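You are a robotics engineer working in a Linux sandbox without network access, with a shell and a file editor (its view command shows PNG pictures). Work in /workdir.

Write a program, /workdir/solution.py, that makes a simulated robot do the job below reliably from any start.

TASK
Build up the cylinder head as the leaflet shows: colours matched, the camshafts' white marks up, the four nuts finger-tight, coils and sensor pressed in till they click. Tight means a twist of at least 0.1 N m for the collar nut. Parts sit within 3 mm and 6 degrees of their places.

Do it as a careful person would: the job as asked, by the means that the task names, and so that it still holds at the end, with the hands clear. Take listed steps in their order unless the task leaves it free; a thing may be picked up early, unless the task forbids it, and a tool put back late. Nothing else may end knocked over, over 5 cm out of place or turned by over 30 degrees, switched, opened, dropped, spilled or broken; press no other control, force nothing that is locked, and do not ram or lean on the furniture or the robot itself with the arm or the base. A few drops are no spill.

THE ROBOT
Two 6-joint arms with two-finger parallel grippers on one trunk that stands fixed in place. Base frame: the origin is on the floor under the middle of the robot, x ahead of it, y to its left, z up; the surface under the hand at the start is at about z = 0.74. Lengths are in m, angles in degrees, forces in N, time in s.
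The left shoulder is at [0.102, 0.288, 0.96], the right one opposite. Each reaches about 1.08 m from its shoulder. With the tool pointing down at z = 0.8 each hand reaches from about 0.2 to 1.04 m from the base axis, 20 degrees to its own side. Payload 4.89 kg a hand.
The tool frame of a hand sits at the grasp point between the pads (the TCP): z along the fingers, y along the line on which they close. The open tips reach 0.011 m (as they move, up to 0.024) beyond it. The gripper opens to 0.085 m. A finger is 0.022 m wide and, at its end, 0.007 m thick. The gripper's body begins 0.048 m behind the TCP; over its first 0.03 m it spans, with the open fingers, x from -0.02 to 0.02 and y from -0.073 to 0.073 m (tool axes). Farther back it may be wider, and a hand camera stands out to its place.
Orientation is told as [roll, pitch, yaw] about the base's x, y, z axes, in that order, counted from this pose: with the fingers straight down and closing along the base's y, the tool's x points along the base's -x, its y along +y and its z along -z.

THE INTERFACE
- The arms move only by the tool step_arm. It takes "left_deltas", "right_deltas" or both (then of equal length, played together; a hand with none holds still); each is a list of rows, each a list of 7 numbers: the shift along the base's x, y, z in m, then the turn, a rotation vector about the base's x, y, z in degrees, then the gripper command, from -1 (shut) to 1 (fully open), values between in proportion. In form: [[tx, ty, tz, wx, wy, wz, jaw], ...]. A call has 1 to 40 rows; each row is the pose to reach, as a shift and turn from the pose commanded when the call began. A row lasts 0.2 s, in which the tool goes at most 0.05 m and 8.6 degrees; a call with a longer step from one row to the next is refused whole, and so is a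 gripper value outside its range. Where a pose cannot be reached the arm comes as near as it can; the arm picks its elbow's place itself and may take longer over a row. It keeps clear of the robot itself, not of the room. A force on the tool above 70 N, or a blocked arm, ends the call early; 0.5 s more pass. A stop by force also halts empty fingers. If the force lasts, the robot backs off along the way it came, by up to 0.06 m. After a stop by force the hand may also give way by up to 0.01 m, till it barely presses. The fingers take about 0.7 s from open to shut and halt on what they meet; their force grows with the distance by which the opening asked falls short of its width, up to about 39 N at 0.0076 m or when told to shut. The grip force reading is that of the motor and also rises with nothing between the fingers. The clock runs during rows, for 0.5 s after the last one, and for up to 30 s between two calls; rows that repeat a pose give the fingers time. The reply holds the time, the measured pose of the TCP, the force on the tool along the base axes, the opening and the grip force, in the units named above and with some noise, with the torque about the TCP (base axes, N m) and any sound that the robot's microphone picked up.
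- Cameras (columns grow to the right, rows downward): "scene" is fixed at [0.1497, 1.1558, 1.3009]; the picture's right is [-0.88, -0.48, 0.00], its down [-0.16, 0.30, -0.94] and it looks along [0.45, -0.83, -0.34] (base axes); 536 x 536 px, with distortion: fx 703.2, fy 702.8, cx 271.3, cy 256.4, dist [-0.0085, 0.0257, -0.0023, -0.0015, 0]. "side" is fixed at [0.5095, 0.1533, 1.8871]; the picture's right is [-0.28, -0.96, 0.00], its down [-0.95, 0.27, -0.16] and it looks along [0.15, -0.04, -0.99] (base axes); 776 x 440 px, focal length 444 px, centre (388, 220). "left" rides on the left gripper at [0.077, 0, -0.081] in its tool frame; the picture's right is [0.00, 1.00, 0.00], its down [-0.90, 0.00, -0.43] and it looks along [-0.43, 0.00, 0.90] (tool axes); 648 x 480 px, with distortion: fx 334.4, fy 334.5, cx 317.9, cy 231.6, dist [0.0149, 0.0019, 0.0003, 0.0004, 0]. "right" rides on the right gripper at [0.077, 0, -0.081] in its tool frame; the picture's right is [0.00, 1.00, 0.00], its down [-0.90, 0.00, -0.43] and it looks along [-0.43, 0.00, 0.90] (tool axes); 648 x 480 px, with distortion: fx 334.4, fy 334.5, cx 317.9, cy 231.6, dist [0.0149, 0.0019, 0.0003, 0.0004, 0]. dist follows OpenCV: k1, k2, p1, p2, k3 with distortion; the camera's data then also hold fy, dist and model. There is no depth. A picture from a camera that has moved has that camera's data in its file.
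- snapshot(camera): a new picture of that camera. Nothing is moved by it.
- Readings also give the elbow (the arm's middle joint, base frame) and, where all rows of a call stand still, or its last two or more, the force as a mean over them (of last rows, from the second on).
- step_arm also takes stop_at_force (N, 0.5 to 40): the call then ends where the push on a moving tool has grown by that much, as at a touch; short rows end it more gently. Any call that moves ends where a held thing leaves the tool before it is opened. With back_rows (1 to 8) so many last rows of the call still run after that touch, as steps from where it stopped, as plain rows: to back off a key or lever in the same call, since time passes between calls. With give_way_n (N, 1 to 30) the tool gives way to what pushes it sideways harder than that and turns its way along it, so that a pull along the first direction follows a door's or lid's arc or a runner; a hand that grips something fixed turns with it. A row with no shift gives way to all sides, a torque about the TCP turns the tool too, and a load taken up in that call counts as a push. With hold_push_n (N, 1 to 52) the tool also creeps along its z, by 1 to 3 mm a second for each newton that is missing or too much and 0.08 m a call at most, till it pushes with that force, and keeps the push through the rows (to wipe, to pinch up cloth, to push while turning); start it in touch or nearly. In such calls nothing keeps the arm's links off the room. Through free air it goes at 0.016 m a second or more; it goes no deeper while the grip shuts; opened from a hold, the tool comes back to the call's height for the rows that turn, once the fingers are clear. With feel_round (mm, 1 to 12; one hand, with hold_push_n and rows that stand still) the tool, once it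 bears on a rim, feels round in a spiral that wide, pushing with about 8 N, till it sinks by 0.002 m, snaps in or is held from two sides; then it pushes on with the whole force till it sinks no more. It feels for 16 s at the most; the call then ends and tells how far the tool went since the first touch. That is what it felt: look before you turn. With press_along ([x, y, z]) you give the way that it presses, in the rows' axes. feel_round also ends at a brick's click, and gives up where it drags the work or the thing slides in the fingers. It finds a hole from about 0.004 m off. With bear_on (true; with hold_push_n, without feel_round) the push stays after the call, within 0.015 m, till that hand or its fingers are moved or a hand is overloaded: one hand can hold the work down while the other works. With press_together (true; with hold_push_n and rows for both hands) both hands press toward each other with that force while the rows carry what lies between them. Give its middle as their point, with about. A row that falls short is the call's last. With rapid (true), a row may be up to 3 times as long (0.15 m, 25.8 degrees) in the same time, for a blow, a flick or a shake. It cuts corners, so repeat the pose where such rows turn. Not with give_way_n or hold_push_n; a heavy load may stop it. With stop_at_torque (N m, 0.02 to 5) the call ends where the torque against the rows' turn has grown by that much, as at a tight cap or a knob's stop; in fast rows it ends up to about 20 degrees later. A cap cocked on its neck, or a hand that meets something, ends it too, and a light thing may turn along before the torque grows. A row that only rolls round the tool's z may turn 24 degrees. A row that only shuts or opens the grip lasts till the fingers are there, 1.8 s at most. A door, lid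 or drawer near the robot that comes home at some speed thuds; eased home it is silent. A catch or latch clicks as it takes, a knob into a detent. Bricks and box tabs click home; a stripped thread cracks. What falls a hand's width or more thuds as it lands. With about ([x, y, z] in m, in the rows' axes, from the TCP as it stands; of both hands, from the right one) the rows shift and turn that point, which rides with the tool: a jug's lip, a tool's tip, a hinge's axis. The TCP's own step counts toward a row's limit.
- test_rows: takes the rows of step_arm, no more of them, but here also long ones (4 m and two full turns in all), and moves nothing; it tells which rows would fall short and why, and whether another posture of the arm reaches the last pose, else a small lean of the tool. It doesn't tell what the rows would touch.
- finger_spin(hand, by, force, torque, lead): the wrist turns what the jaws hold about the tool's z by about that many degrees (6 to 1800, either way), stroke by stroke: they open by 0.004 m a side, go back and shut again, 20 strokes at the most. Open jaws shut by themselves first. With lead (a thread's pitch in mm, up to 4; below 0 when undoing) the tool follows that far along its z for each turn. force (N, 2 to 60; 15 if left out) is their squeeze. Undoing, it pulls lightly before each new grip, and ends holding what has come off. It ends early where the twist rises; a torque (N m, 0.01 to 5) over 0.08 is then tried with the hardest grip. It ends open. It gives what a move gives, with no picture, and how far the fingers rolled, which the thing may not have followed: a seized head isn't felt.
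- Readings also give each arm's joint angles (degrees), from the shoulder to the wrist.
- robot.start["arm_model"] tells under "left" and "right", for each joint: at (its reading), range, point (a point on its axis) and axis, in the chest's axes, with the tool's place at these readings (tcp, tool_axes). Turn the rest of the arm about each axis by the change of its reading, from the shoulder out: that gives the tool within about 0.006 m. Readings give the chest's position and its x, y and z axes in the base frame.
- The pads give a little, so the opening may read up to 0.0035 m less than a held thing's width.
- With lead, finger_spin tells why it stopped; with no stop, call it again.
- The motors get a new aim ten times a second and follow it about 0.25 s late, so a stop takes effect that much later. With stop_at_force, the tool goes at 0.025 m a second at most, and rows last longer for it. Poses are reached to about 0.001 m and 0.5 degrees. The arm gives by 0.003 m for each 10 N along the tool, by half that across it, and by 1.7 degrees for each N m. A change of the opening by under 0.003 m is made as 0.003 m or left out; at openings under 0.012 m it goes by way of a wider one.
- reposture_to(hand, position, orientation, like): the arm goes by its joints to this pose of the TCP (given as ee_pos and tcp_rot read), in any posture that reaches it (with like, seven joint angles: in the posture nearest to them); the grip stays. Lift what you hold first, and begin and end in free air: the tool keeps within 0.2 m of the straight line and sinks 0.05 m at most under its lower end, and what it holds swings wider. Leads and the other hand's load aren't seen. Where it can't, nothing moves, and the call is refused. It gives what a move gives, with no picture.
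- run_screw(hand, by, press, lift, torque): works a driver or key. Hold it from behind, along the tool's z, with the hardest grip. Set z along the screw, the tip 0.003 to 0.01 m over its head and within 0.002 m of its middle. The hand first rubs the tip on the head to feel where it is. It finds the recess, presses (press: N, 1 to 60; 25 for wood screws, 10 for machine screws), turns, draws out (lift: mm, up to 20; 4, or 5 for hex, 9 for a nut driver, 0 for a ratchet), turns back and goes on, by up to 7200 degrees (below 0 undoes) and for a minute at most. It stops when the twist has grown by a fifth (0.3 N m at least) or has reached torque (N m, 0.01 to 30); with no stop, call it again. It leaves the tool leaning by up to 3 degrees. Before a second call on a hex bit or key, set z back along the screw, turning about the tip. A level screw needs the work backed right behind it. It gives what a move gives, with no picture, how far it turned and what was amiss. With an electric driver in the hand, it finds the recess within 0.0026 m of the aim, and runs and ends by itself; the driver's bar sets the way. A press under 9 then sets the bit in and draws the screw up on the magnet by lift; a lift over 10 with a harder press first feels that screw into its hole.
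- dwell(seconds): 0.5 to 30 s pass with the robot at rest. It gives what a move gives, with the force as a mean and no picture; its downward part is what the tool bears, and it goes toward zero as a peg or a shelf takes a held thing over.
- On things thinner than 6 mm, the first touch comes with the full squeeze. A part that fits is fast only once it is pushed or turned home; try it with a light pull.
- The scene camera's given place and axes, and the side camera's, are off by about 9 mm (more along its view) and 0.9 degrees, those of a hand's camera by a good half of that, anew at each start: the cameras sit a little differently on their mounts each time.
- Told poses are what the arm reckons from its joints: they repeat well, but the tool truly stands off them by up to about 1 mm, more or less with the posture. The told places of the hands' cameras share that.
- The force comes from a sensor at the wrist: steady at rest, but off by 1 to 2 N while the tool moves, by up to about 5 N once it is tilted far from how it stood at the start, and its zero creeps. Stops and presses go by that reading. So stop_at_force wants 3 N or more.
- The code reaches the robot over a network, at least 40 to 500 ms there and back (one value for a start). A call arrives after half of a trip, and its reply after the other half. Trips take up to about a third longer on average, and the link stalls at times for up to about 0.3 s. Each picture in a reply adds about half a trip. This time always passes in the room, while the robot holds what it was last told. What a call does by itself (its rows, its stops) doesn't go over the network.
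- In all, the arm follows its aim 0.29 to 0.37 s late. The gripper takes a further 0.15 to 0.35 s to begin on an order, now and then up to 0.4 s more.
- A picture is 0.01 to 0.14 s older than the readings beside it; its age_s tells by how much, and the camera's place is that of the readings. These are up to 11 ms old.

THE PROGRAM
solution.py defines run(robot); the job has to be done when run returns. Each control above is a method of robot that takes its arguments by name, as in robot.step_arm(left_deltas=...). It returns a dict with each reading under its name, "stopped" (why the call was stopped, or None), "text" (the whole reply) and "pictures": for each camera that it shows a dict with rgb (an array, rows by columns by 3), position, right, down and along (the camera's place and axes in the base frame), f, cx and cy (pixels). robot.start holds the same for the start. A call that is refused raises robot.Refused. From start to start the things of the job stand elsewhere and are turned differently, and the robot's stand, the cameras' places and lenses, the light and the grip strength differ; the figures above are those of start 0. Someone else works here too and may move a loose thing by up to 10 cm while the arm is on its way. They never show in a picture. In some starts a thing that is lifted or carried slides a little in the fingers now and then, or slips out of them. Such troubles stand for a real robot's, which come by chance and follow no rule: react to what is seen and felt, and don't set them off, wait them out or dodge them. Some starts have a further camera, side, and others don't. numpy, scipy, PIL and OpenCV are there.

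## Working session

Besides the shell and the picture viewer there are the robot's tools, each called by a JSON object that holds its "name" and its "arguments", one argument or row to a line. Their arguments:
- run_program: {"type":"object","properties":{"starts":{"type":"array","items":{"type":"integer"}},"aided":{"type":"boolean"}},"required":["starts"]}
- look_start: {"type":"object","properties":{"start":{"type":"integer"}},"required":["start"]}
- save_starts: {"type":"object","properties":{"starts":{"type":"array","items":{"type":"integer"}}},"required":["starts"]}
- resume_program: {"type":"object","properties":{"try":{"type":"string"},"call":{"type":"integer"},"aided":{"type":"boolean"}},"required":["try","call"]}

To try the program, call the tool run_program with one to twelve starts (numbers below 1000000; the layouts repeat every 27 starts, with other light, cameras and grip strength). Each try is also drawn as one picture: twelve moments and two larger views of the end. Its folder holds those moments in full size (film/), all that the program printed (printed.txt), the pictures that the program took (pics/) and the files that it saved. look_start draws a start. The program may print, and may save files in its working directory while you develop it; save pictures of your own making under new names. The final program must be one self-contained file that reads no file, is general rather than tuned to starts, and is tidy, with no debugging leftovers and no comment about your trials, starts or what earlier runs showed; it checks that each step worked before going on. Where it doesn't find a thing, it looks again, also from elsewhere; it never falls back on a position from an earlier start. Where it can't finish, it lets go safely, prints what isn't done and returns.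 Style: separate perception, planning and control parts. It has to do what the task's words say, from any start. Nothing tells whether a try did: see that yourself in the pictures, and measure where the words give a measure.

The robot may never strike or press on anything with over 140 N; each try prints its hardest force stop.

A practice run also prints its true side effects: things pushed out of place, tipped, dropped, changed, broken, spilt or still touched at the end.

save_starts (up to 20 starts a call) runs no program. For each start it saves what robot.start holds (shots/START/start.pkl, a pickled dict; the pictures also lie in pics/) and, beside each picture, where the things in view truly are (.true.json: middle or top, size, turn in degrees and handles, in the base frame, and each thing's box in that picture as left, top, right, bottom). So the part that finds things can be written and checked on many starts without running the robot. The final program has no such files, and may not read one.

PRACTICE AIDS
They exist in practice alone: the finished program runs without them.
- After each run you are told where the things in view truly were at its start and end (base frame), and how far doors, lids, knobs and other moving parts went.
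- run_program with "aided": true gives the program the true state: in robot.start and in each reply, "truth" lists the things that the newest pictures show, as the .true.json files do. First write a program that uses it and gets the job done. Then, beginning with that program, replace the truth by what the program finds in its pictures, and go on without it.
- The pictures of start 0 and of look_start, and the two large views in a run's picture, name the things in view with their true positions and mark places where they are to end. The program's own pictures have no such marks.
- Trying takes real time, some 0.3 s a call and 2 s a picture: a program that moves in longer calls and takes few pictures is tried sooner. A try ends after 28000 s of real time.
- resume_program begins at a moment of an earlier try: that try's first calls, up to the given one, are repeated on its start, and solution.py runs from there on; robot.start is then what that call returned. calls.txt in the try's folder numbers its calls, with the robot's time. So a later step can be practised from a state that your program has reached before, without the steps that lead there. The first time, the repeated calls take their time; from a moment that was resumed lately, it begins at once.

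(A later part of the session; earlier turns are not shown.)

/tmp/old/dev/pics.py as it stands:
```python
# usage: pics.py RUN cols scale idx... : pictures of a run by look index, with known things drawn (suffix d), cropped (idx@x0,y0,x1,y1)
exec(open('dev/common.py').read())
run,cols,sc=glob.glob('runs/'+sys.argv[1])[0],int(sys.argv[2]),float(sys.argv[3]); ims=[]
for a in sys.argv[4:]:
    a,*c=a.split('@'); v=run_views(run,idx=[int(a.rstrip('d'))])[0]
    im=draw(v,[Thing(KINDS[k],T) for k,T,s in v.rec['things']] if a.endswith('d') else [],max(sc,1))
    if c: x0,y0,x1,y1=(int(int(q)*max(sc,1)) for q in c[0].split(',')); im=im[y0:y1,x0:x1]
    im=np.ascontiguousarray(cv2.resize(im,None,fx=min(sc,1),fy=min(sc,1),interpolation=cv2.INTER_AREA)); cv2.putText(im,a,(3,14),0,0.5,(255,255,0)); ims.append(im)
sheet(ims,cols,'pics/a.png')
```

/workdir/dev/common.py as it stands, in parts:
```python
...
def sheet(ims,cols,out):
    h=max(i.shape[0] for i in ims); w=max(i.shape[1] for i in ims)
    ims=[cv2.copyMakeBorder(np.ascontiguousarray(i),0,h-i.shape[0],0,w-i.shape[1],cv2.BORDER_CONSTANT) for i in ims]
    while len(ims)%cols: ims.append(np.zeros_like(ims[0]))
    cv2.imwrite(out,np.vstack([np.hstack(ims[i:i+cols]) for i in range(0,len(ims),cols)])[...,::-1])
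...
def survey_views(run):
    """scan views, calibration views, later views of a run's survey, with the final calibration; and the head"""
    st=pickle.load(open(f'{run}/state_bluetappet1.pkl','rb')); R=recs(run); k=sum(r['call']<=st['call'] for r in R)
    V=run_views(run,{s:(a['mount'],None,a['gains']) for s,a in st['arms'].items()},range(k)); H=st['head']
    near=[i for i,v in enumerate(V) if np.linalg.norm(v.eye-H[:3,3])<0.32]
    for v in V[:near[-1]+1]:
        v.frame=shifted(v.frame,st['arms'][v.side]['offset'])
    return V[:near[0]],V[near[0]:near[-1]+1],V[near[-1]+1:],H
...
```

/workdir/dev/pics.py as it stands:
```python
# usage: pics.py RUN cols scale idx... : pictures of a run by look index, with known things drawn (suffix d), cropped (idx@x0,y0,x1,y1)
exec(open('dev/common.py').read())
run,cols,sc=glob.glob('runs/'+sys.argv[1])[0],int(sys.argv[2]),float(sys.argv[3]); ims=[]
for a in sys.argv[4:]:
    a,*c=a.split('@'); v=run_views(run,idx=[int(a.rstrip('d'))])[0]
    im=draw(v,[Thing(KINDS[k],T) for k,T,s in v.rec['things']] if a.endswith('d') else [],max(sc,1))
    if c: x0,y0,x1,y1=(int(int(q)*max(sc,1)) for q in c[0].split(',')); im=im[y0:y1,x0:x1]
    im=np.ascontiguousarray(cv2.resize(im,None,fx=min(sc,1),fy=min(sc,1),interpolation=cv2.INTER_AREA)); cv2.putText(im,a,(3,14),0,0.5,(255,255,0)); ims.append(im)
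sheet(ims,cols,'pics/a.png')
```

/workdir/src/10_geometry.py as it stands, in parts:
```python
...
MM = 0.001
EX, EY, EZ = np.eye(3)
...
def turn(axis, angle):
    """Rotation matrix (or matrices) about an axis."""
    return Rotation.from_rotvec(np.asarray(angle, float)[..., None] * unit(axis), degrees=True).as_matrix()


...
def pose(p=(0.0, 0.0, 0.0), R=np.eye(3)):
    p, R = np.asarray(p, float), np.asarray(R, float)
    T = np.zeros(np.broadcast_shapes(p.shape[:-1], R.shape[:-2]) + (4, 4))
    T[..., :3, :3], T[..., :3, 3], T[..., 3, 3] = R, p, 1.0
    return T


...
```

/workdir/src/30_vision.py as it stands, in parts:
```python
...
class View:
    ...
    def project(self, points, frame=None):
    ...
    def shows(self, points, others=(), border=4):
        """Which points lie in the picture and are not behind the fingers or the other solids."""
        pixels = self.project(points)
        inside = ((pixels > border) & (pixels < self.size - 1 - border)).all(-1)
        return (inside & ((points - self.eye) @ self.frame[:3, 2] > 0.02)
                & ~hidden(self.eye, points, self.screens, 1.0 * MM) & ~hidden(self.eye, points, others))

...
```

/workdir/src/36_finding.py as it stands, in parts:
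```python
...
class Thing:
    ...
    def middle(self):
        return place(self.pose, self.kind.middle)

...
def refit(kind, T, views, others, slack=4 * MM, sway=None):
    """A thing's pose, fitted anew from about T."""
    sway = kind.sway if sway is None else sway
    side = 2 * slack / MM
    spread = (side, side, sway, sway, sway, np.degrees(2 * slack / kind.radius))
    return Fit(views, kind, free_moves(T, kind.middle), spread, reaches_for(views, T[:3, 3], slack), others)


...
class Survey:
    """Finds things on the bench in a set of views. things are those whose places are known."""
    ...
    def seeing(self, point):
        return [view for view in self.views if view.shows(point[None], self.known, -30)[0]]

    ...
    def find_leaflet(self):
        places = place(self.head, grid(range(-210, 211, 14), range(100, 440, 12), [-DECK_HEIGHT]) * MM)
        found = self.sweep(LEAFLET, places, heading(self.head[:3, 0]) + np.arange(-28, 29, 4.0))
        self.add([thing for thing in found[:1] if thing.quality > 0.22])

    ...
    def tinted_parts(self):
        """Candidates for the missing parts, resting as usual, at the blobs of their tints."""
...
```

```bash
cd /workdir; cat src/24_seats.py; sed -n 330,362p runs/025_start204/log.txt | cut -c1-330; sed -n 510,532p runs/025_start204/log.txt | cut -c1-150
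```

```text
class Seat:
    """A part's place in the head. Until it is finished, the part may stand proud by so many mm."""

    def __init__(self, name, kind, x, y, z, R=np.eye(3), proud=0.0):
        self.name, self.kind, self.pose, self.proud = name, kind, pose(np.array([x, y, z]) * MM, R), proud * MM

    def holds(self, T):
        """Whether a part at this pose in the head's frame is in the seat; its turn about its own z is left aside."""
        off = place(T, self.kind.middle) - place(self.pose, self.kind.middle)
        askew = self.kind is BRIDGE and abs(T[1, 0]) > 0.06
        return (np.linalg.norm(off[:2]) < 2.5 * MM and -3 * MM < off[2] < self.proud + 2.5 * MM and not askew
                and angle_between(T[:3, 2], self.pose[:3, 2]) < (4 if self.kind.radius > 0.07 else 12))

    def pockets(self, kind):
        """The poses in which a part may have fallen into this seat while it is empty."""
        if kind is self.kind:
            return [T for rise in {0.0, self.proud} for top in [shifted(self.pose, rise * EZ)] for T in (top, *kind.mistakable(top))]
        return [pose([*self.pose[:2, 3], -20 * MM])] if kind is SENSOR and self.kind is COIL else []


def assembly_stages():
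    """The seats in the leaflet's order, in the stages after which the work is looked over."""
    tappets = [Seat(f"{colour} tappet {i + 1}", TAPPETS[colour], x, ROW_Y[colour], -15)
               for colour in ROW_Y for i, x in enumerate(BORE_X)]
    shafts = [Seat(f"{colour} camshaft", CAMSHAFTS[colour], 0, ROW_Y[colour], WALL_TOP, np.array([EZ, -EY, EX]).T) for colour in ROW_Y]
    bridges = [Seat(f"bridge {i + 1}", BRIDGE, x, 0, WALL_TOP) for i, x in enumerate(WALL_X)]
    nuts = [Seat(f"nut {i + 1}", NUT, x, y, WALL_TOP + 20, proud=7.7) for i, (x, y) in enumerate(product(WALL_X, STUD_Y))]
    sensor = [Seat("sensor", SENSOR, 0, 0, BOSS_TOP - 20, proud=1.1)]
    coils = [Seat(f"coil {i + 1}", COIL, x, 0, -29, proud=1.1) for i, x in enumerate(WELL_X)]
    return [tappets, shafts + bridges, nuts + sensor + coils]


STAGES = assembly_stages()
SEATS = [seat for stage in STAGES for seat in stage]


[232  537.4] #### STATE before blue camshaft call 232 real 501
[233  544.8]     .  r 23  [ 328.3 -688.  1179.5] [ -0.1   0.1 -44.8] F [-0.8 -0.4 -1.5] T [ 0.06 -0.08 -0.02] w 84.8 0.1 
[234  550.0]     .  l 21  [905.1 333.  912.5] [-8.2 11.4 99. ] F [-0.7 -0.1 -0.9] T [-0.03 -0.11  0.02] w 84.8 0.0 
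[235  550.0]     . look left 67
[236  552.6]     .  l 8  [882.9 259.5 903. ] [-17.3 -22.6  83.8] F [0.  0.7 0.8] T [-0.17  0.06 -0.01] w 84.8 0.0 
[237  552.6]     . look left 68
[237  552.6]       track blue camshaft 2 0.6 342 [ 0.48  0.5  -2.41 -0.48 -0.06 -0.1 ]
[237  552.6] inspected blue camshaft [926.08 305.53 771.61] [1.   0.01 0.  ]
[237  552.6] == blue camshaft left cost 3.4 final True lean 6 5 to [1. 0. 0.]
[238  556.8]     .  l 1  [882.9 259.6 902.9] [-17.3 -22.6  83.8] F [0.2 0.4 0.9] T [-0.14  0.07  0.  ] w 34.3 0.0 
[239  558.8]     .  l 6  [921.9 299.3 833.9] [-5.5 -0.2 90. ] F [-0.4  0.1 -0.3] T [-0.03 -0.05  0.01] w 34.3 0.1 
[240  558.8]     . look left 69
[240  558.8]       track blue camshaft 1 0.57 158 [-0.17 -0.44  0.72 -1.07 -1.12  0.05]
[240  558.8]       track blue camshaft 3 0.52 516 [ 0.13  0.31 -0.81  0.82  5.22 -0.05]
[240  558.8] last look [-0.03 -0.14 -0.07]
[241  562.7]     .  l 8 {'stop_at_force': 5} [924.5 299.1 791.5] [-5.3  0.2 90. ] F [-0.5 -0.3  0.3] T [ 0.05 -0.04  0.02] w 34.3 0.0 
[242  564.3]     .  l 1  [924.4 299.1 791.5] [-5.3  0.2 90. ] F [-0.6 -0.3  0. ] T [ 0.07 -0.02  0.03] w 18.7 40.6 
[243  566.0]     .  l 5 {'stop_at_force': 30} [924.4 299.3 803.4] [-5.3  0.1 90. ] F [-0.5  0.1 -5.1] T [ 0.05 -0.04  0.  ] w 18.7 41.0 
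[244  574.5]     .  l 40  [860.8  43.2 902.5] [ -7.3  -5.1 -42.2] F [-1.3 -7.2 -1.7] T [-0.35  0.37  0.66] w 22.1 40.1 stops so far: 1, the hardest at 74 N | stopped in row 37 (left hand): the force on the tool passed its limit at 74 N (the readings are from after the stop); the commanded pose is now the measured one
[244  574.5] TROUBLE the left arm did not get to its pose (stopped in row 37 (left hand): the force on the tool passed its limit at 74 N (the readings are from after the stop); the commanded pose is now the measured one)
[245  575.4]     .  l 1  [860.8  41.9 904.1] [ -6.9  -5.2 -42.4] F [-2.2 -8.9  0.5] T [-0.34  0.4   0.68] w 21.1 40.7 stops so far: 1, the hardest at 74 N
[246  577.0]     .  l 28  [854.2  42.6 908.1] [ -8.6  -7.7 -50.2] F [-1.7 -1.9 -4.6] T [ 0.19 -0.17  0.06] w 18.4 40.5 stops so far: 2, the hardest at 93 N | stopped in row 4 (left hand): the force on the tool passed its limit at 93 N (the readings are from after the stop); the commanded pose is now the measured one
[246  577.0] TROUBLE the left arm did not get to its pose (stopped in row 4 (left hand): the force on the tool passed its limit at 93 N (the readings are from after the stop); the commanded pose is now the measured one)
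[247  578.0]     .  l 1  [855.7  42.3 907.7] [ -8.4  -7.9 -50.3] F [-0.2 -0.4 -4.8] T [ 0.05 -0.02  0.01] w 18.4 41.6 stops so far: 2, the hardest at 93 N
[248  584.6]     .  l 28  [856.8 299.5 811.9] [ -4.8   0.7 -89.9] F [ 0.  -0.3 -1.7] T [0.25 0.   0.  ] w 18.4 40.6 stops so far: 2, the hardest at 93 N
[249  584.6]     . look left 70
[249  584.6] in hand [ 0.39 -0.04  0.61  0.   -0.65 -0.13] q 0.25 92 0 wide [  1.6    0.07   0.03  -0.05 -11.78   0.38] 0.39 91 12
[249  584.6] SLID [  1.6    0.07   0.03  -0.05 -11.78   0.38]
[250  587.6]     .  l 5  [856.3 293.9 811.8] [ -4.6  11.6 -90.5] F [ 0.7  0.7 -0.9] T [-0.19  0.06 -0.01] w 18.4 40.7 stops so far: 2, the hardest at 93 N
[251  587.6]     . look left 71
[251  587.6] in hand [ 0.54  0.01  0.26 -0.   -0.01  0.1 ] q 0.36 90 10 wide [-1.51  0.08 -6.65 -0.02 -6.33  0.17] 0.4 85 13
[252  589.7]     .  l 2  [856.1 293.6 804.6] [ -4.8  11.8 -90.6] F [-4.1  0.9 14.9] T [-0.19  0.2  -0.03] w 18.4 40.9 stops so far: 2, the hardest at 93 N
[253  591.0]     .  l 12 {'stop_at_force': 3.5} [856.1 293.6 804.6] [ -4.9  11.9 -90.6] F [ 0.1 -0.6  0.2] T [-0.09  0.1  -0.02] w 18.4 40.7 stops so far: 2, the hardest at 93 N | stopped in row 3 (left hand): the force on the tool changed by as much as was asked; the commanded pose now lies on the row's line, as far along as th
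[348  861.6]     .  l 19  [819.1 103.8 967.2] [ 26.6   9.4 162. ] F [-1.2 -1.4 -0.8] T [ 0.15 -0.1   0.1 ] w 85.2 0.0 stops so far: 2, the hardest at 
[349  861.6]     . look left 94
[349  861.6] roll 6.295590121695994
[349  861.6] roll 0.3532407191824602
[349  861.6]       sits bridge 1 2 0.87 143 89 [61, 44, 42] [ 0.94  0.03  0.43  0.8  -0.12 -0.11]
[349  861.6]       sits bridge 2 2 0.81 158 89 [64, 45, 55] [ 0.88 -0.1   0.75 -0.07 -0.07  0.01]
[349  861.6] #### STATE before blue camshaft call 349 real 848
[350  864.5]     .  l 8  [816.3  24.6 967.5] [ -9.   10.6 139.1] F [-0.1  0.2 -0.6] T [-0.04  0.01  0.  ] w 85.2 0.0 stops so far: 2, the hardest at 9
[351  864.5]     . look left 95
[352  870.1]     .  l 23  [ 328.4  688.2 1180. ] [-0.2 -0.1 44.8] F [ 0.1 -0.6 -0.6] T [0.1  0.02 0.  ] w 85.2 0.0 stops so far: 2, the hardest at 93 
[353  872.1]     .  r 1  [ 328.4 -688.9 1180. ] [  0.   -0.1 -45. ] F [-0.9  0.6 -0.6] T [-0.05 -0.11  0.  ] w 85.2 0.2 stops so far: 2, the hardest a
[354  877.9]     .  r 25  [825.3  20.  963.1] [ -9.2 -10.8  41.1] F [-0.2  0.8 -1.2] T [-0.15 -0.07 -0.01] w 85.2 0.0 stops so far: 2, the hardest at 
[355  877.9]     . look right 96
[355  877.9] roll 6.8843782350900575
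[355  877.9] TRUE UP 6.8843782350900575 stroke 6.9 opening 0.057 leans [3.   3.88]
[356  880.1]     .  r 1  [825.4  19.9 963.7] [ -9.2 -10.9  41. ] F [-0.6  0.8 -0.3] T [-0.16 -0.09 -0.01] w 57.1 0.1 stops so far: 2, the hardest at 9
[357  883.1]     .  r 11  [852.9 -89.2 883.5] [ 2.8 -0.1 90.1] F [-0.6  1.2 -1.2] T [-0.16 -0.06  0.01] w 57.1 0.0 stops so far: 2, the hardest at 93 
[358  884.5]     .  r 3  [852.6 -89.1 861.8] [ 3.   0.  90.1] F [-0.8  0.5 -1. ] T [-0.07 -0.07  0.02] w 57.1 0.1 stops so far: 2, the hardest at 93 N
[359  886.6]     .  r 6 {'stop_at_force': 5} [851.6 -89.6 843.6] [ 3.   0.  90.1] F [-0.2  0.3 -0.6] T [-0.02 -0.01  0.03] w 57.1 0.0 stops so far: 2,
[360  888.1]     .  r 1  [851.8 -89.3 843.6] [ 3.   0.  90.1] F [-0.2  0.8 -1.3] T [-0.07 -0.01  0.03] w 0.0 32.9 stops so far: 2, the hardest at 93 N
[361  889.5]     .  r 3 {'stop_at_force': 20} [850.2 -89.  844.2] [-3.8  0.1 90.1] F [ 0.5  0.2 -0.9] T [-0.04  0.1  -0.01] w 0.0 32.7 stops so far: 2
[362  891.1]     .  r 1  [850.2 -89.  844.2] [-3.8  0.1 90.1] F [ 0.4  0.4 -0.8] T [-0.07  0.09 -0.01] w 56.9 0.0 stops so far: 2, the hardest at 93 N
[363  892.7]     .  r 4  [848.9 -89.2 888.7] [-3.8  0.1 90.1] F [ 0.   0.5 -1.3] T [-0.08  0.02  0.  ] w 56.9 0.0 stops so far: 2, the hardest at 93 N
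```

View /workdir/runs/025_start204/film.png

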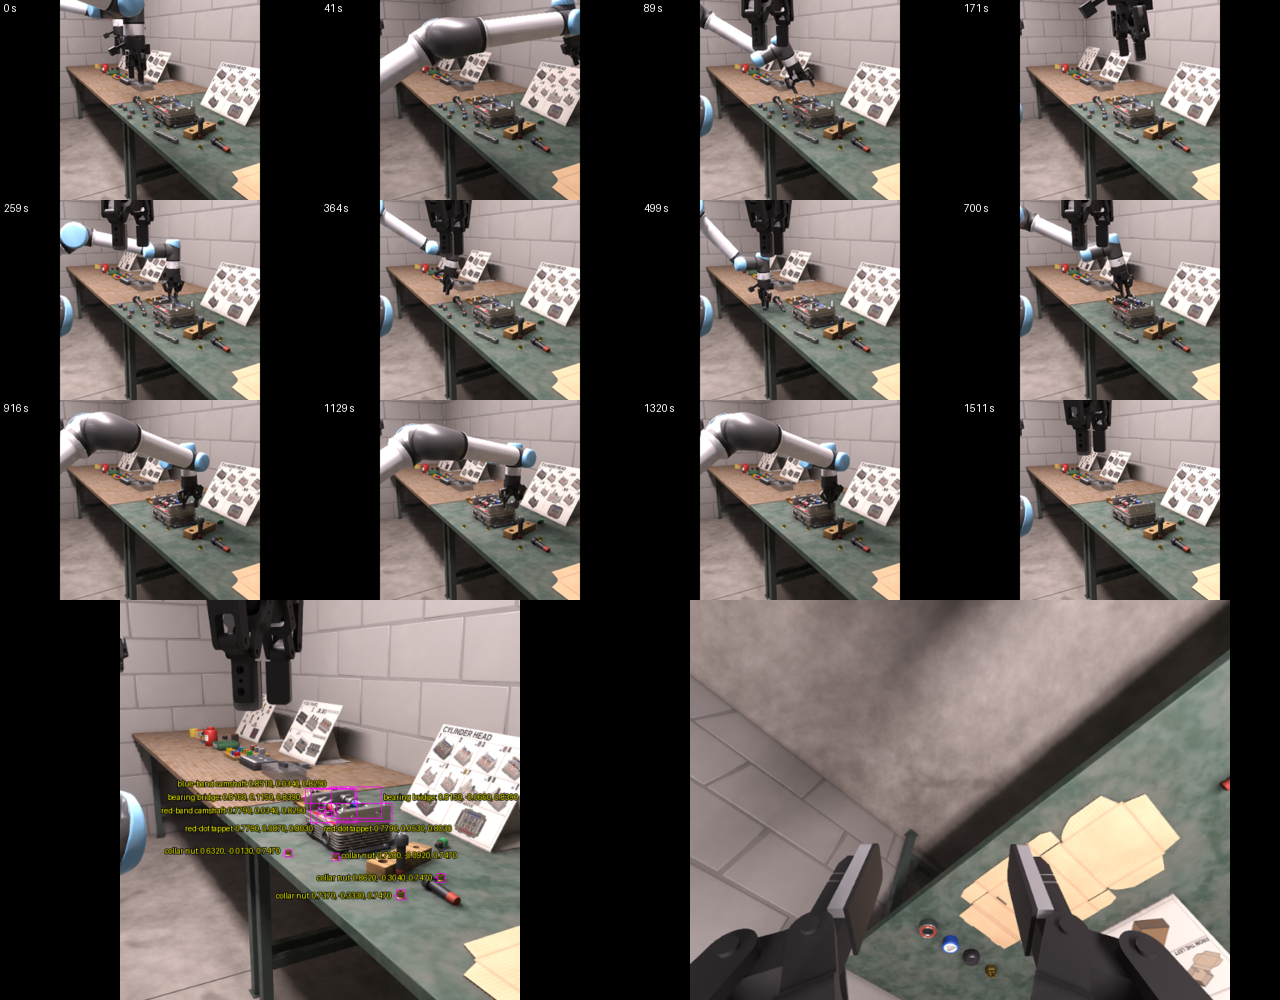

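```bash
cd /workdir; python3 dev/pics.py 025_start204 3 0.66 67d 68d 69d 94d 96d 70; cat src/36_finding.py
```

```text
# ======================================================================================
# PERCEPTION: finding the loose things
# ======================================================================================

class Thing:
    """One thing in the scene. A part that has a seat sits in the head, and is finished once nothing is left to do on it."""

    def __init__(self, kind, T, quality=1.0):
        self.kind, self.pose, self.quality, self.seat, self.finished = kind, T, quality, None, False

    @property
    def solids(self):
        return moved(self.kind.solids, self.pose)

    @property
    def middle(self):
        return place(self.pose, self.kind.middle)

    def overlaps(self, other):
        if np.linalg.norm(self.middle - other.middle) > self.kind.radius + other.kind.radius:
            return False
        return any(solid.distance(np.array([core.frame[:3, 3] for core in b.solids])).min() < -1.5 * MM
                   for a, b in ((self, other), (other, self)) for solid in a.solids)


def solids_of(things):
    return [solid for thing in things for solid in thing.solids]


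def best_first(things):
    return sorted(things, key=lambda thing: -thing.quality)


def free_moves(T, centre):
    """The poses that lie shifted from T and turned about a point of the thing, along and about the base's axes."""
    pivot = pose(place(T, centre))
    rest = inverse(pivot) @ T
    return lambda x: pivot @ small_move(x) @ rest


def reaches_for(views, point, slack):
    """Search widths in pixels, narrowing from this slack."""
    first = np.clip(slack / min(view.pixel_size(point) for view in views), 2.0, 16.0)
    return np.geomspace(first, 2.0, 2 + int(np.log(first / 2) / 0.5))


def refit(kind, T, views, others, slack=4 * MM, sway=None):
    """A thing's pose, fitted anew from about T."""
    sway = kind.sway if sway is None else sway
    side = 2 * slack / MM
    spread = (side, side, sway, sway, sway, np.degrees(2 * slack / kind.radius))
    return Fit(views, kind, free_moves(T, kind.middle), spread, reaches_for(views, T[:3, 3], slack), others)


def refit_lengthwise(kind, T, views, others, slack=4 * MM, sway=None):
    """Like refit, but a long part, most of whose edges don't tell a shift along it, is also tried so shifted."""
    fit = refit(kind, T, views, others, slack, sway)
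    shifts = both_ways([8, 16, 24, 32]) if kind.radius > 0.04 else ()
    fits = [refit(kind, fit.pose @ pose(shift * MM * kind.axis), views, others, slack, sway) for shift in shifts]
    return max([fit] + fits, key=lambda other: other.merit + (other is fit) * (3 + 0.04 * fit.count))


def likeliest(kind, fits):
    """The thing that the best of these fits stands for."""
    fit = max(fits, key=lambda fit: fit.merit * (1.0 if kind.lies_as_usual(fit.pose) else 0.9))
    return Thing(kind, fit.pose, fit.support / (fit.count + 10))


def zone_points(head, step):
    """Points on the bench all over the zone round the head."""
    return place(head, grid(*(np.arange(low + step / 2, high, step) for low, high in ZONE), [-DECK_HEIGHT]) * MM)


class Survey:
    """Finds things on the bench in a set of views. things are those whose places are known."""

    def __init__(self, views, head, things):
        self.views, self.head, self.level = views, head, head[2, 3] - DECK_HEIGHT * MM
        self.things, self.known, self.open = [], moved(HEAD.solids, head), {}
        for view in views:
            self.open[view] = ~view.covered(view.screens + self.known, 1.5 * MM)
            self.open[view][[0, -1]] = self.open[view][:, [0, -1]] = False
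        self.add(things)

    def add(self, things):
        self.things += things
        self.known += solids_of(things)
        for view in self.views:
            self.open[view] &= ~view.covered(solids_of(things), 1.5 * MM)

    def missing(self, kind):
        return kind.count - sum(thing.kind is kind for thing in self.things)

    def complete(self):
        """The known things and all others that the views show."""
        if self.missing(LEAFLET):
            self.find_leaflet()
        candidates = self.tinted_parts()
        self.accept(candidates, 0.5)
        self.accept([thing for thing in candidates if thing.kind in CAMSHAFTS.values()], 0.38)
        for kind in (BLOCK, CRADLE):
            if self.missing(kind):
                self.find_wooden(kind)
        self.accept([thing for thing in candidates if thing.kind.share], 0.38)
        self.accept(self.left_overs(), 0.58)
        return self.things

    def accept(self, candidates, least):
        """Takes on the best candidates that get in nothing's way."""
        for thing in best_first(candidates):
            if thing.quality > least and self.missing(thing.kind) and self.admits(thing):
                self.add([thing])

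    def admits(self, thing):
        """Whether a candidate has its tint, gets in nothing's way and is not a picture on the leaflet."""
        skin, middle = place(thing.pose, thing.kind.skin), place(inverse(self.head), thing.middle)
        height = skin[:, 2].min() - self.level
        leaflet = solids_of(other for other in self.things if other.kind is LEAFLET)
        if height < -12 * MM or any(map(thing.overlaps, self.things)) or any(solid.distance(middle) < -5 * MM for solid in HEAD.solids):
            return False
        if height > 5 * MM and any(solid.distance(skin).min() < 12 * MM for solid in leaflet):
            return False
        tinted = [view.tints[thing.kind.tint][view.covered(thing.solids) & ~view.covered(view.screens)]
                  for view in self.seeing(thing.middle)]
        return np.concatenate(tinted + [[0]]).mean() >= thing.kind.share

    def seeing(self, point):
        return [view for view in self.views if view.shows(point[None], self.known, -30)[0]]

    def votes(self, tint, points, views):
        """Whether the views show the tint at these points, from -1 to 1; 0 where none shows the point."""
        votes, voters = 0.0, 0.0
        for view in views:
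            cells = view.cells(view.project(points))
            voters = voters + self.open[view][cells]
            votes = votes + self.open[view][cells] * (2.0 * view.tints[tint][cells] - 1)
        return votes / np.maximum(voters, 1)

    def tint_scores(self, kind, poses, views):
        """How well the tints at a kind's spots agree with each of these poses, from -1 to 1."""
        total = sum(weight * self.votes(tint, place(poses, points), views).mean(1) for tint, points, weight in kind.spots)
        return total / sum(abs(weight) for _, _, weight in kind.spots)

    def in_zone(self, points):
        local = place(inverse(self.head), points)[..., :2] / MM
        return ((local > ZONE[:, 0]) & (local < ZONE[:, 1])).all(-1)

    def rated(self, kind, T):
        """A large thing, fitted from about T and rated by its edges and its tints."""
        fit = refit(kind, T, self.views, self.known, 8 * MM)
        return Thing(kind, fit.pose, fit.quality * self.tint_scores(kind, fit.pose[None], self.views)[0])

    def sweep(self, kind, places, yaws):
        """Candidates for a large thing, from trying it at all these places and headings."""
        poses = pose(places[:, None], turn(EZ, yaws)[None]).reshape(-1, 4, 4)
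        scores = np.concatenate([self.tint_scores(kind, batch, self.views)
                                 for batch in np.array_split(poses, len(poses) // 2000 + 1)])
        found = []
        while len(found) < 5 and scores.max() > 0.25:
            best = poses[np.argmax(scores)]
            scores[(np.linalg.norm(poses[:, :3, 3] - best[:3, 3], axis=1) < 0.03 * (1 + len(found)))] = -1
            found.append(self.rated(kind, best))
        for best in best_first(found)[:1]:
            found += [self.rated(kind, best.pose @ pose(0.015 * way)) for way in (EX, -EX, EY, -EY)]
        return best_first(found)

    def find_leaflet(self):
        places = place(self.head, grid(range(-210, 211, 14), range(100, 440, 12), [-DECK_HEIGHT]) * MM)
        found = self.sweep(LEAFLET, places, heading(self.head[:3, 0]) + np.arange(-28, 29, 4.0))
        self.add([thing for thing in found[:1] if thing.quality > 0.22])

    def find_wooden(self, kind):
        places = zone_points(self.head, 11)
        near = places[:, None] + grid([-22, 0, 22], [-22, 0, 22], [kind.mark[2] / MM]) * MM
        places = places[self.votes("wood", near, self.views).mean(1) > -0.4]
        found = self.sweep(kind, places, np.arange(0, 180, 7.5)) if len(places) else []
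        self.add([thing for thing in found[:1] if thing.quality > 0.22])

    def seeds(self, view, mask, least, most):
        """The middles of the mask's blobs that measure between these areas in square mm."""
        size = (view.eye[2] - self.level) / view.focal[0]
        mask = cv2.morphologyEx(np.uint8(mask & self.open[view]), cv2.MORPH_CLOSE, disc(6 * MM / size))
        found = []
        for pixels in blobs(mask, 4):
            area = len(pixels) * (view.pixel_size(view.on_level(pixels.mean(0), self.level)) / MM) ** 2
            if least < area < most:
                found.append(pixels.mean(0))
        return found

    def guesses(self, kind, view, pixel, mark, rests):
        """The likeliest poses of a thing whose mark shows at this pixel."""
        for rest in rests:
            height = place(rest, mark)[2]
            point = view.on_level(pixel, self.level + height)
            if not self.in_zone(point):
                continue
            yaws = np.arange(0.0, 360.0, 4.0)
            poses = pose(point, turn(EZ, yaws)) @ pose(R=rest[:3, :3]) @ pose(-mark)
            if abs(rest[2, 2]) > 0.9 and kind is not BRIDGE:
                yield from poses[[0, 7]] if kind is NUT else poses[:1]
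            elif not kind.spots:
                yield from poses[::10]
            else:
                scores = self.tint_scores(kind, poses, [view])
                scores = (np.roll(scores, 1) + 2 * scores + np.roll(scores, -1)) / 4
                peaks = np.flatnonzero((scores >= np.roll(scores, 1)) & (scores > np.roll(scores, -1))
                                       & (scores > max(scores.max() - 0.4, 0.25)))
                yield from poses[peaks[np.argsort(-scores[peaks])[:3]]]

    def attempt(self, kind, view, pixel, mark, rests):
        """The best fit, if any, of a kind to a blob, checked in all views."""
        fits = [refit(kind, T, [view], self.known) for T in self.guesses(kind, view, pixel, mark, rests)]
        fits = sorted((fit for fit in fits if fit.quality > 0.3 and fit.count > 15), key=lambda fit: -fit.support)[:3]
        fits = [refit(kind, fit.pose, [view] + [v for v in self.seeing(place(fit.pose, kind.middle)) if v is not view],
                      self.known, max(3, kind.sway) * MM) for fit in fits]
        return [likeliest(kind, fits)] if fits else []

    def tinted_parts(self):
        """Candidates for the missing parts, resting as usual, at the blobs of their tints."""
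        candidates = []
        for view in self.views:
            for tint, least, most in SEED_AREAS:
                kinds = [kind for kind in PARTS if kind.tint == tint and self.missing(kind)]
                for pixel in self.seeds(view, view.tints[tint], least, most) if kinds else ():
                    sure = solids_of(thing for thing in candidates if thing.quality > 0.62)
                    if not hidden(view.eye, view.on_level(pixel, self.level)[None], sure).any():
                        candidates += [thing for kind in kinds
                                       for thing in self.attempt(kind, view, pixel, kind.mark, kind.rests[:kind.usual])]
        return candidates

    def left_overs(self):
        """Candidates for the missing small parts, resting in any way, on whatever else is not bench."""
        kinds, candidates = [kind for kind in PARTS if self.missing(kind) and kind.radius < 0.07], []
        for view in self.views if kinds else ():
            left_over = cv2.morphologyEx(np.uint8(~view.tints["bench"] & self.open[view]), cv2.MORPH_OPEN, disc(3))
            for pixel in self.seeds(view, left_over > 0, 60, 4500):
                candidates += [thing for kind in kinds for thing in self.attempt(kind, view, pixel, kind.middle, kind.rests)]
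        return candidates

    def bench(self):
        """The outline of what the views show of the bench within the zone."""
        points = zone_points(self.head, 10)
        near = points[:, None] + grid([-4, 4], [-4, 4], [0]) * MM
        green = (self.votes("bench", near, self.views) > 0.5).all(1).reshape(-1, round(np.ptp(ZONE[0]) / 10))
        green = cv2.morphologyEx(np.uint8(green), cv2.MORPH_OPEN, np.ones((3, 3), np.uint8))
        return cv2.convexHull(np.float32(points[green.ravel() > 0, :2]))


SEED_AREAS = (("blue", 30, 1600), ("red", 30, 1600), ("green", 60, 1600), ("brass", 15, 500), ("hole", 12, 130))
```

View /workdir/pics/a.png

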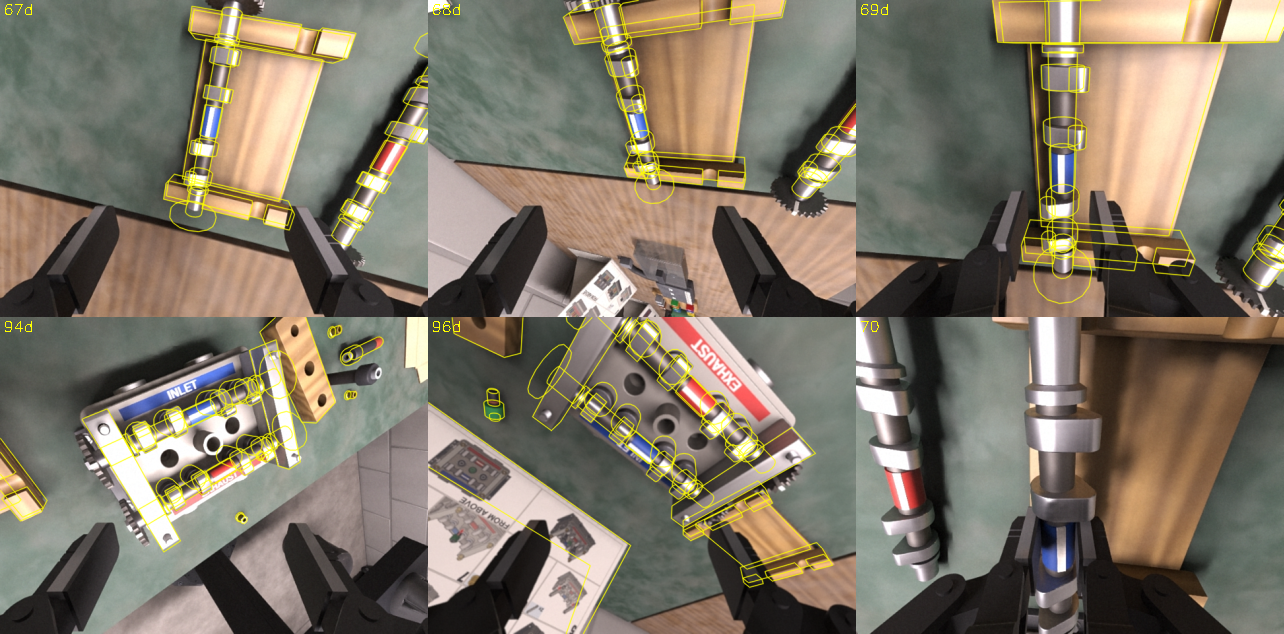

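```bash
cd /workdir; sed -n 75,190p src/38_scene.py; cat src/32_tints.py; grep -n "def shows" -A14 src/30_vision.py; grep -n "def covered" -A14 src/30_vision.py;  grep -n "def cells" -A5 src/30_vision.py; grep -n "class Fit" -A40 src/30_vision.py
```

```text
    def refresh(self, thing, views):
        """Takes anew the pose of a wooden thing that may have been nudged or pushed aside, if the views show it well."""
        views = [view for view in views if view.shows(place(thing.pose, thing.kind.skin)).mean() > 0.5]
        if not views:
            return
        fit = refit(thing.kind, thing.pose, views, self.solids(thing), 5 * MM)
        if fit.quality > 0.6:
            thing.pose = fit.pose
            return
        survey = Survey(views, self.head, [other for other in self.things if other is not thing])
        places = thing.pose[:3, 3] + grid(range(-104, 105, 8), range(-104, 105, 8), [0]) * MM
        found = survey.sweep(thing.kind, places, heading(thing.pose[:3, 0]) + np.arange(-45.0, 46.0, 5.0))
        log('      refresh', thing.kind.name, len(views), round(fit.quality, 2), round(survey.rated(thing.kind, thing.pose).quality, 2), [(round(t.quality, 2), np.round(np.multiply(apart(t.pose, thing.pose), (1000, 1)))) for t in found[:1]])  #dev
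        if found and found[0].quality > max(0.25, 1.5 * survey.rated(thing.kind, thing.pose).quality):
            thing.pose = found[0].pose

    def bears(self, thing):
        """Whether a thing rests on the bench or on something else, and neither floats nor lies sunk."""
        skin = place(thing.pose, thing.kind.skin)
        height = skin[:, 2].min() - self.level
        return height > -4 * MM and min(height, *(solid.distance(skin).min() for solid in self.solids(thing))) < 5 * MM

    def forget_gone(self, views):
        """Forgets the loose things in whose places the views show the bare bench, and gives them."""
        gone = []
        for thing in [thing for thing in self.things if thing.seat is None and thing.kind is not LEAFLET]:
            others, skin = self.solids(thing), place(thing.pose, thing.kind.skin[::3])
            seeing = [view for view in views if view.shows(skin, others, 10).mean() > 0.7]
            shown = [view.tints["bench"][view.covered(thing.solids, -2 * MM)] for view in seeing]
            if shown and np.concatenate(shown + [[0]]).mean() > 0.6 and refit(thing.kind, thing.pose, seeing, others).quality < 0.3:
                gone.append(thing)
        self.things = [thing for thing in self.things if thing not in gone]
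        return gone

    def sits(self, thing, views):
        """Whether the views show a part in its seat, and the right way up. Takes a camshaft's roll anew."""
        kind, others = thing.kind, self.solids(thing)
        if kind in CAMSHAFTS.values():
            thing.pose = with_marks(kind, thing.pose, views, others)
            if any(other.kind is BRIDGE and other.seat for other in self.things):
                return True
        fit, *wrong = (Fit(views, kind, free_moves(T, kind.middle), (1.5, 1.5, 1.0, 2, 2, 1), (4, 3, 2), others)
                       for T in (thing.pose, *kind.mistakable(thing.pose)))
        log('      sits', thing.seat.name, len(views), round(fit.quality, 2), fit.count, round(fit.merit), [round(w.merit) for w in wrong], fit.x)  #dev
        if fit.quality < 0.35 or max(other.merit for other in wrong) > 1.2 * fit.merit + 3:
            return False
        return thing.seat.holds(inverse(self.head) @ fit.pose)

    def head_in(self, view, others):
        """The head's pose as this view has it, which also takes out the arm's own errors."""
        fit = Fit([view], HEAD, free_moves(self.head, np.zeros(3)), (2, 2, 0.5, 0.15, 0.15, 0.3), (4, 3, 2), others)
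        return fit.pose if fit.support > 50 and fit.quality > 0.4 else self.head

    def to_edge(self, points):
        """How far inside the bench's outline these points lie."""
        corners = self.bench[:, 0]
        inwards = unit(np.roll(corners, -1, axis=0) - corners)[:, ::-1] * [-1, 1]
        return dot(points[..., None, :2] - corners, inwards).min(-1)

    def free_spots(self, margin):
        """Points on the bench that lie at least this far from its edges and from everything on it."""
        points = zone_points(self.head, 20)
        points = points[self.to_edge(points) > margin]
        room = np.min([solid.distance(points + 0.01 * EZ) for solid in self.solids()], axis=0)
        return points[room > margin]


def with_marks(kind, T, views, others):
    """A camshaft's pose, rolled about its axis to where its white marks show, or else the noses of its lobes."""
    rolls = np.arange(-180.0, 180.0, 3.0)
    poses = T @ pose(R=turn(EZ, rolls))
    along = grid([9.6], [0], range(-10, 11, 4)) * MM
    scores, counts = np.zeros(len(rolls)), np.zeros(len(rolls))
    for view in views:
        points = place(poses, along)
        shown = view.shows(points, others) & (dot(unit(view.eye - points), poses[:, None, :3, 0]) > 0.3)
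        colours = view.sample(view.project(points))
        scores += np.sum(shown * colours.min(-1) / (colours.max(-1) + 10), axis=1)
        counts += shown.sum(1)
    whiteness = np.where(counts > 2, scores / np.maximum(counts, 1), 0.0)
    whiteness = np.mean([np.roll(whiteness, shift) for shift in range(-3, 4)], axis=0)
    if whiteness.max() < 0.62:
        matches = [[Match(view, kind.noses, rolled, 2, others) for view in views] for rolled in poses]
        merits = [sum(match.agreement(rolled) - 0.35 * len(match.points) for match in row) for rolled, row in zip(poses, matches)]
        merits = uniform_filter1d(np.array(merits) - 1.5 * counts + 3.0 * (np.abs(rolls) < 8), 5, mode="wrap")
        return poses[np.argmax(merits)] if counts.any() else T
    start, marks = poses[np.argmax(whiteness)], Model(kind.solids, kind.marks)
    return Fit(views, marks, lambda x: start @ pose(R=turn(EZ, x[0])), (10,), (3, 2), others).pose


def held_pose(kind, hold, view):
    """The tool's pose in the frame of the part that it holds, fitted from about hold; None if the part doesn't show."""
    sag = turn(EY, np.degrees(np.arctan2(-view.tool[2, 0], -view.tool[2, 2])))
    pads = pose((fingertip(0.025) - 6 * MM) * EZ, sag)

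    def fitted(spread, start=0.0):
        return Fit([view], kind, lambda x: view.tool @ pads @ small_move(x) @ inverse(pads) @ inverse(hold),
                   spread, (6, 4, 3, 2), start=start)

    fit = fitted((0.7, 0.3, 0.7, 0.4, 1.5, 0.4))
    slid = max((fitted((0.8, 0.4, 3.0, 1.0, 5.0, 1.0), np.array([across, 0, down, 0, angle, 0]))
                for across, down, angle in product((-4, 0, 4), (-3, 0, 3, 6, 10), (-10, 0, 10))), key=lambda fit: fit.merit)
    log('in hand', fit.x, 'q', round(fit.quality, 2), fit.count, round(fit.merit), 'wide', slid.x, round(slid.quality, 2), slid.count, round(slid.merit))  #dev
    if slid.merit > 1.4 * fit.merit + 3:
        log('SLID', slid.x)  #dev
        fit = slid
    return inverse(fit.pose) @ view.tool if fit.quality > 0.33 else None


# ======================================================================================
# PERCEPTION: tints, the head and the cameras' calibration
# ======================================================================================

def hue_and_saturation(rgb):
    hsv = cv2.cvtColor(np.asarray(rgb, np.float32).reshape(-1, 1, 3), cv2.COLOR_RGB2HSV).reshape(rgb.shape)
    return hsv[..., 0], hsv[..., 1] * hsv[..., 2] / (hsv[..., 2] + 12.0)


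def disc(diameter):
    size = 2 * int(diameter / 2) + 1
    return cv2.getStructuringElement(cv2.MORPH_ELLIPSE, (size, size))


def tint_masks(rgb, pixel_size):
    """Which pixels have each of the tints by which things are noticed."""
    hue, saturation = hue_and_saturation(cv2.GaussianBlur(rgb, (0, 0), 0.7))
    value = rgb.max(-1)

    def near(middle, width, least):
        return (np.abs(wrap(hue - middle)) < width) & (saturation > least)

    bench = near(160, 32, 0.065) & (saturation < 0.34)
    around = cv2.morphologyEx(value, cv2.MORPH_CLOSE, disc(min(13 * MM / pixel_size, 41)))
    return {"red": near(354, 21, 0.17), "blue": near(220, 20, 0.22), "green": near(135, 24, 0.36),
            "brass": near(54, 14, 0.15), "wood": near(35, 22, 0.06), "grey": ~bench & (saturation < 0.2),
            "white": (saturation < 0.16) & (value > 0.66 * np.percentile(value, 99)) & ~bench,
            "hole": value < 0.68 * around, "bench": bench}


def blobs(mask, least=6):
    """The pixel lists of a mask's connected regions."""
    _, labels, stats, _ = cv2.connectedComponentsWithStats(mask.astype(np.uint8))
    found = []
    for label in np.flatnonzero(stats[1:, 4] >= least) + 1:
        left, top, width, height = stats[label, :4]
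        rows, columns = np.nonzero(labels[top:top + height, left:left + width] == label)
        found.append(np.stack([columns + left, rows + top], -1).astype(float))
    return found


63:    def shows(self, points, others=(), border=4):
64-        """Which points lie in the picture and are not behind the fingers or the other solids."""
65-        pixels = self.project(points)
66-        inside = ((pixels > border) & (pixels < self.size - 1 - border)).all(-1)
67-        return (inside & ((points - self.eye) @ self.frame[:3, 2] > 0.02)
68-                & ~hidden(self.eye, points, self.screens, 1.0 * MM) & ~hidden(self.eye, points, others))
69-
70-    def covered(self, solids, grow=0.0):
71-        """The mask of the pixels that these solids cover."""
72-        mask = np.zeros(self.size[::-1], np.uint8)
73-        for solid in solids:
74-            points = place(inverse(self.frame), solid.corners(grow))
75-            ahead, behind = points[points[:, 2] >= 0.03], points[points[:, 2] < 0.03]
76-            steps = behind[None] - ahead[:, None]
77-            cuts = ahead[:, None] + steps * (0.03 - ahead[:, None, 2:]) / steps[..., 2:]
70:    def covered(self, solids, grow=0.0):
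71-        """The mask of the pixels that these solids cover."""
72-        mask = np.zeros(self.size[::-1], np.uint8)
73-        for solid in solids:
74-            points = place(inverse(self.frame), solid.corners(grow))
75-            ahead, behind = points[points[:, 2] >= 0.03], points[points[:, 2] < 0.03]
76-            steps = behind[None] - ahead[:, None]
77-            cuts = ahead[:, None] + steps * (0.03 - ahead[:, None, 2:]) / steps[..., 2:]
78-            if len(ahead):
79-                pixels = self.project(place(self.frame, np.concatenate([ahead, cuts.reshape(-1, 3)])))
80-                cv2.fillConvexPoly(mask, cv2.convexHull(np.int32(np.round(pixels))), 1)
81-        return mask > 0
82-
83-    def sample(self, pixels, image=None):
84-        image = self.rgb if image is None else image
48:    def cells(self, pixels):
49-        """The rows and columns of these pixels, kept within the picture."""
50-        return tuple(np.moveaxis(np.clip(pixels + 0.5, 0, self.size - 1).astype(int), -1, 0)[::-1])
51-
52-    def rays(self, pixels):
53-        pixels = np.asarray(pixels, float)
159:class Fit:
160-    """A model's pose, fitted to views. pose_of gives the pose for a vector of unknowns in mm and degrees."""
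161-
162-    def __init__(self, views, model, pose_of, spread, reaches=(5, 3, 2), others=(), start=0.0):
163-        self.x = np.zeros(len(spread)) + start
164-        for reach in reaches:
165-            matches = [Match(view, model, pose_of(self.x), reach, others) for view in views]
166-
167-            def errors_of(x):
168-                T = pose_of(x)
169-                return np.concatenate([match.errors(T) for match in matches])
170-
171-            weights = np.concatenate([match.weights for match in matches])
172-            self.x = robust_solve(errors_of, weights, spread, self.x, 0.45 * reach)
173-        self.pose = pose_of(self.x)
174-        self.count = len(weights)
175-        self.support = sum(match.agreement(self.pose) for match in matches)
176-        self.quality = self.support / max(self.count, 10)
177-        self.merit = self.support - 0.25 * self.count
178-
179-
```

```bash
cd /workdir; cat > dev/t_flip.py <<'E'
exec(open('/workdir/dev/common.py').read())
run=glob.glob('runs/'+sys.argv[1])[0]
scan,cal,later,H=survey_views(run); print(len(scan),len(cal),len(later))
sv=Survey(scan,H,[]); sv.find_leaflet()
c=[t for t in sv.tinted_parts() if 'cam' in t.kind.name]
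for t in c:
    print(t.kind.name,t.middle*1000,t.pose[:3,2],round(t.quality,2))
    for T in (t.pose,t.pose@pose(R=turn(EX,180))):
        f=refit(t.kind,T,sv.seeing(t.middle),sv.known,8*MM); print('    ',f.pose[:3,2],round(f.quality,2),f.count,round(f.merit,1),round(f.support,1))
ims=[]
for v in scan:
    if c and v.shows(c[0].middle[None],[],-30)[0]:
        p=v.project(c[0].middle); x,y=np.clip(p.astype(int)-130,0,[648-260,480-260])
        ims.append(cv2.resize(v.raw[y:y+260,x:x+260],None,fx=1.5,fy=1.5))
sheet(ims,3,'pics/a.png')
E
python3 dev/t_flip.py 025_start204
```

```text
7 26 0
blue camshaft [925.51 305.09 773.91] [-0.  1.  0.] 0.67
     [-0.  1.  0.] 0.68 351 151.3 239.1
     [ 0.   -1.   -0.01] 0.77 363 190.3 281.0
red camshaft [742.57 293.83 760.52] [-0.16 -0.99 -0.05] 0.42
     [-0.16 -0.99 -0.06] 0.46 381 80.0 175.3
     [0.16 0.98 0.09] 0.55 396 118.1 217.1
red camshaft [752.02 303.84 754.08] [0.2  0.98 0.03] 0.31
     [0.2  0.98 0.03] 0.31 435 25.1 133.8
     [-0.18 -0.98 -0.01] 0.26 403 5.2 106.0
red camshaft [737.58 305.87 755.95] [0.16 0.99 0.03] 0.37
     [0.16 0.99 0.03] 0.37 406 48.9 150.4
     [-0.16 -0.99 -0.01] 0.3 381 17.7 112.9
```

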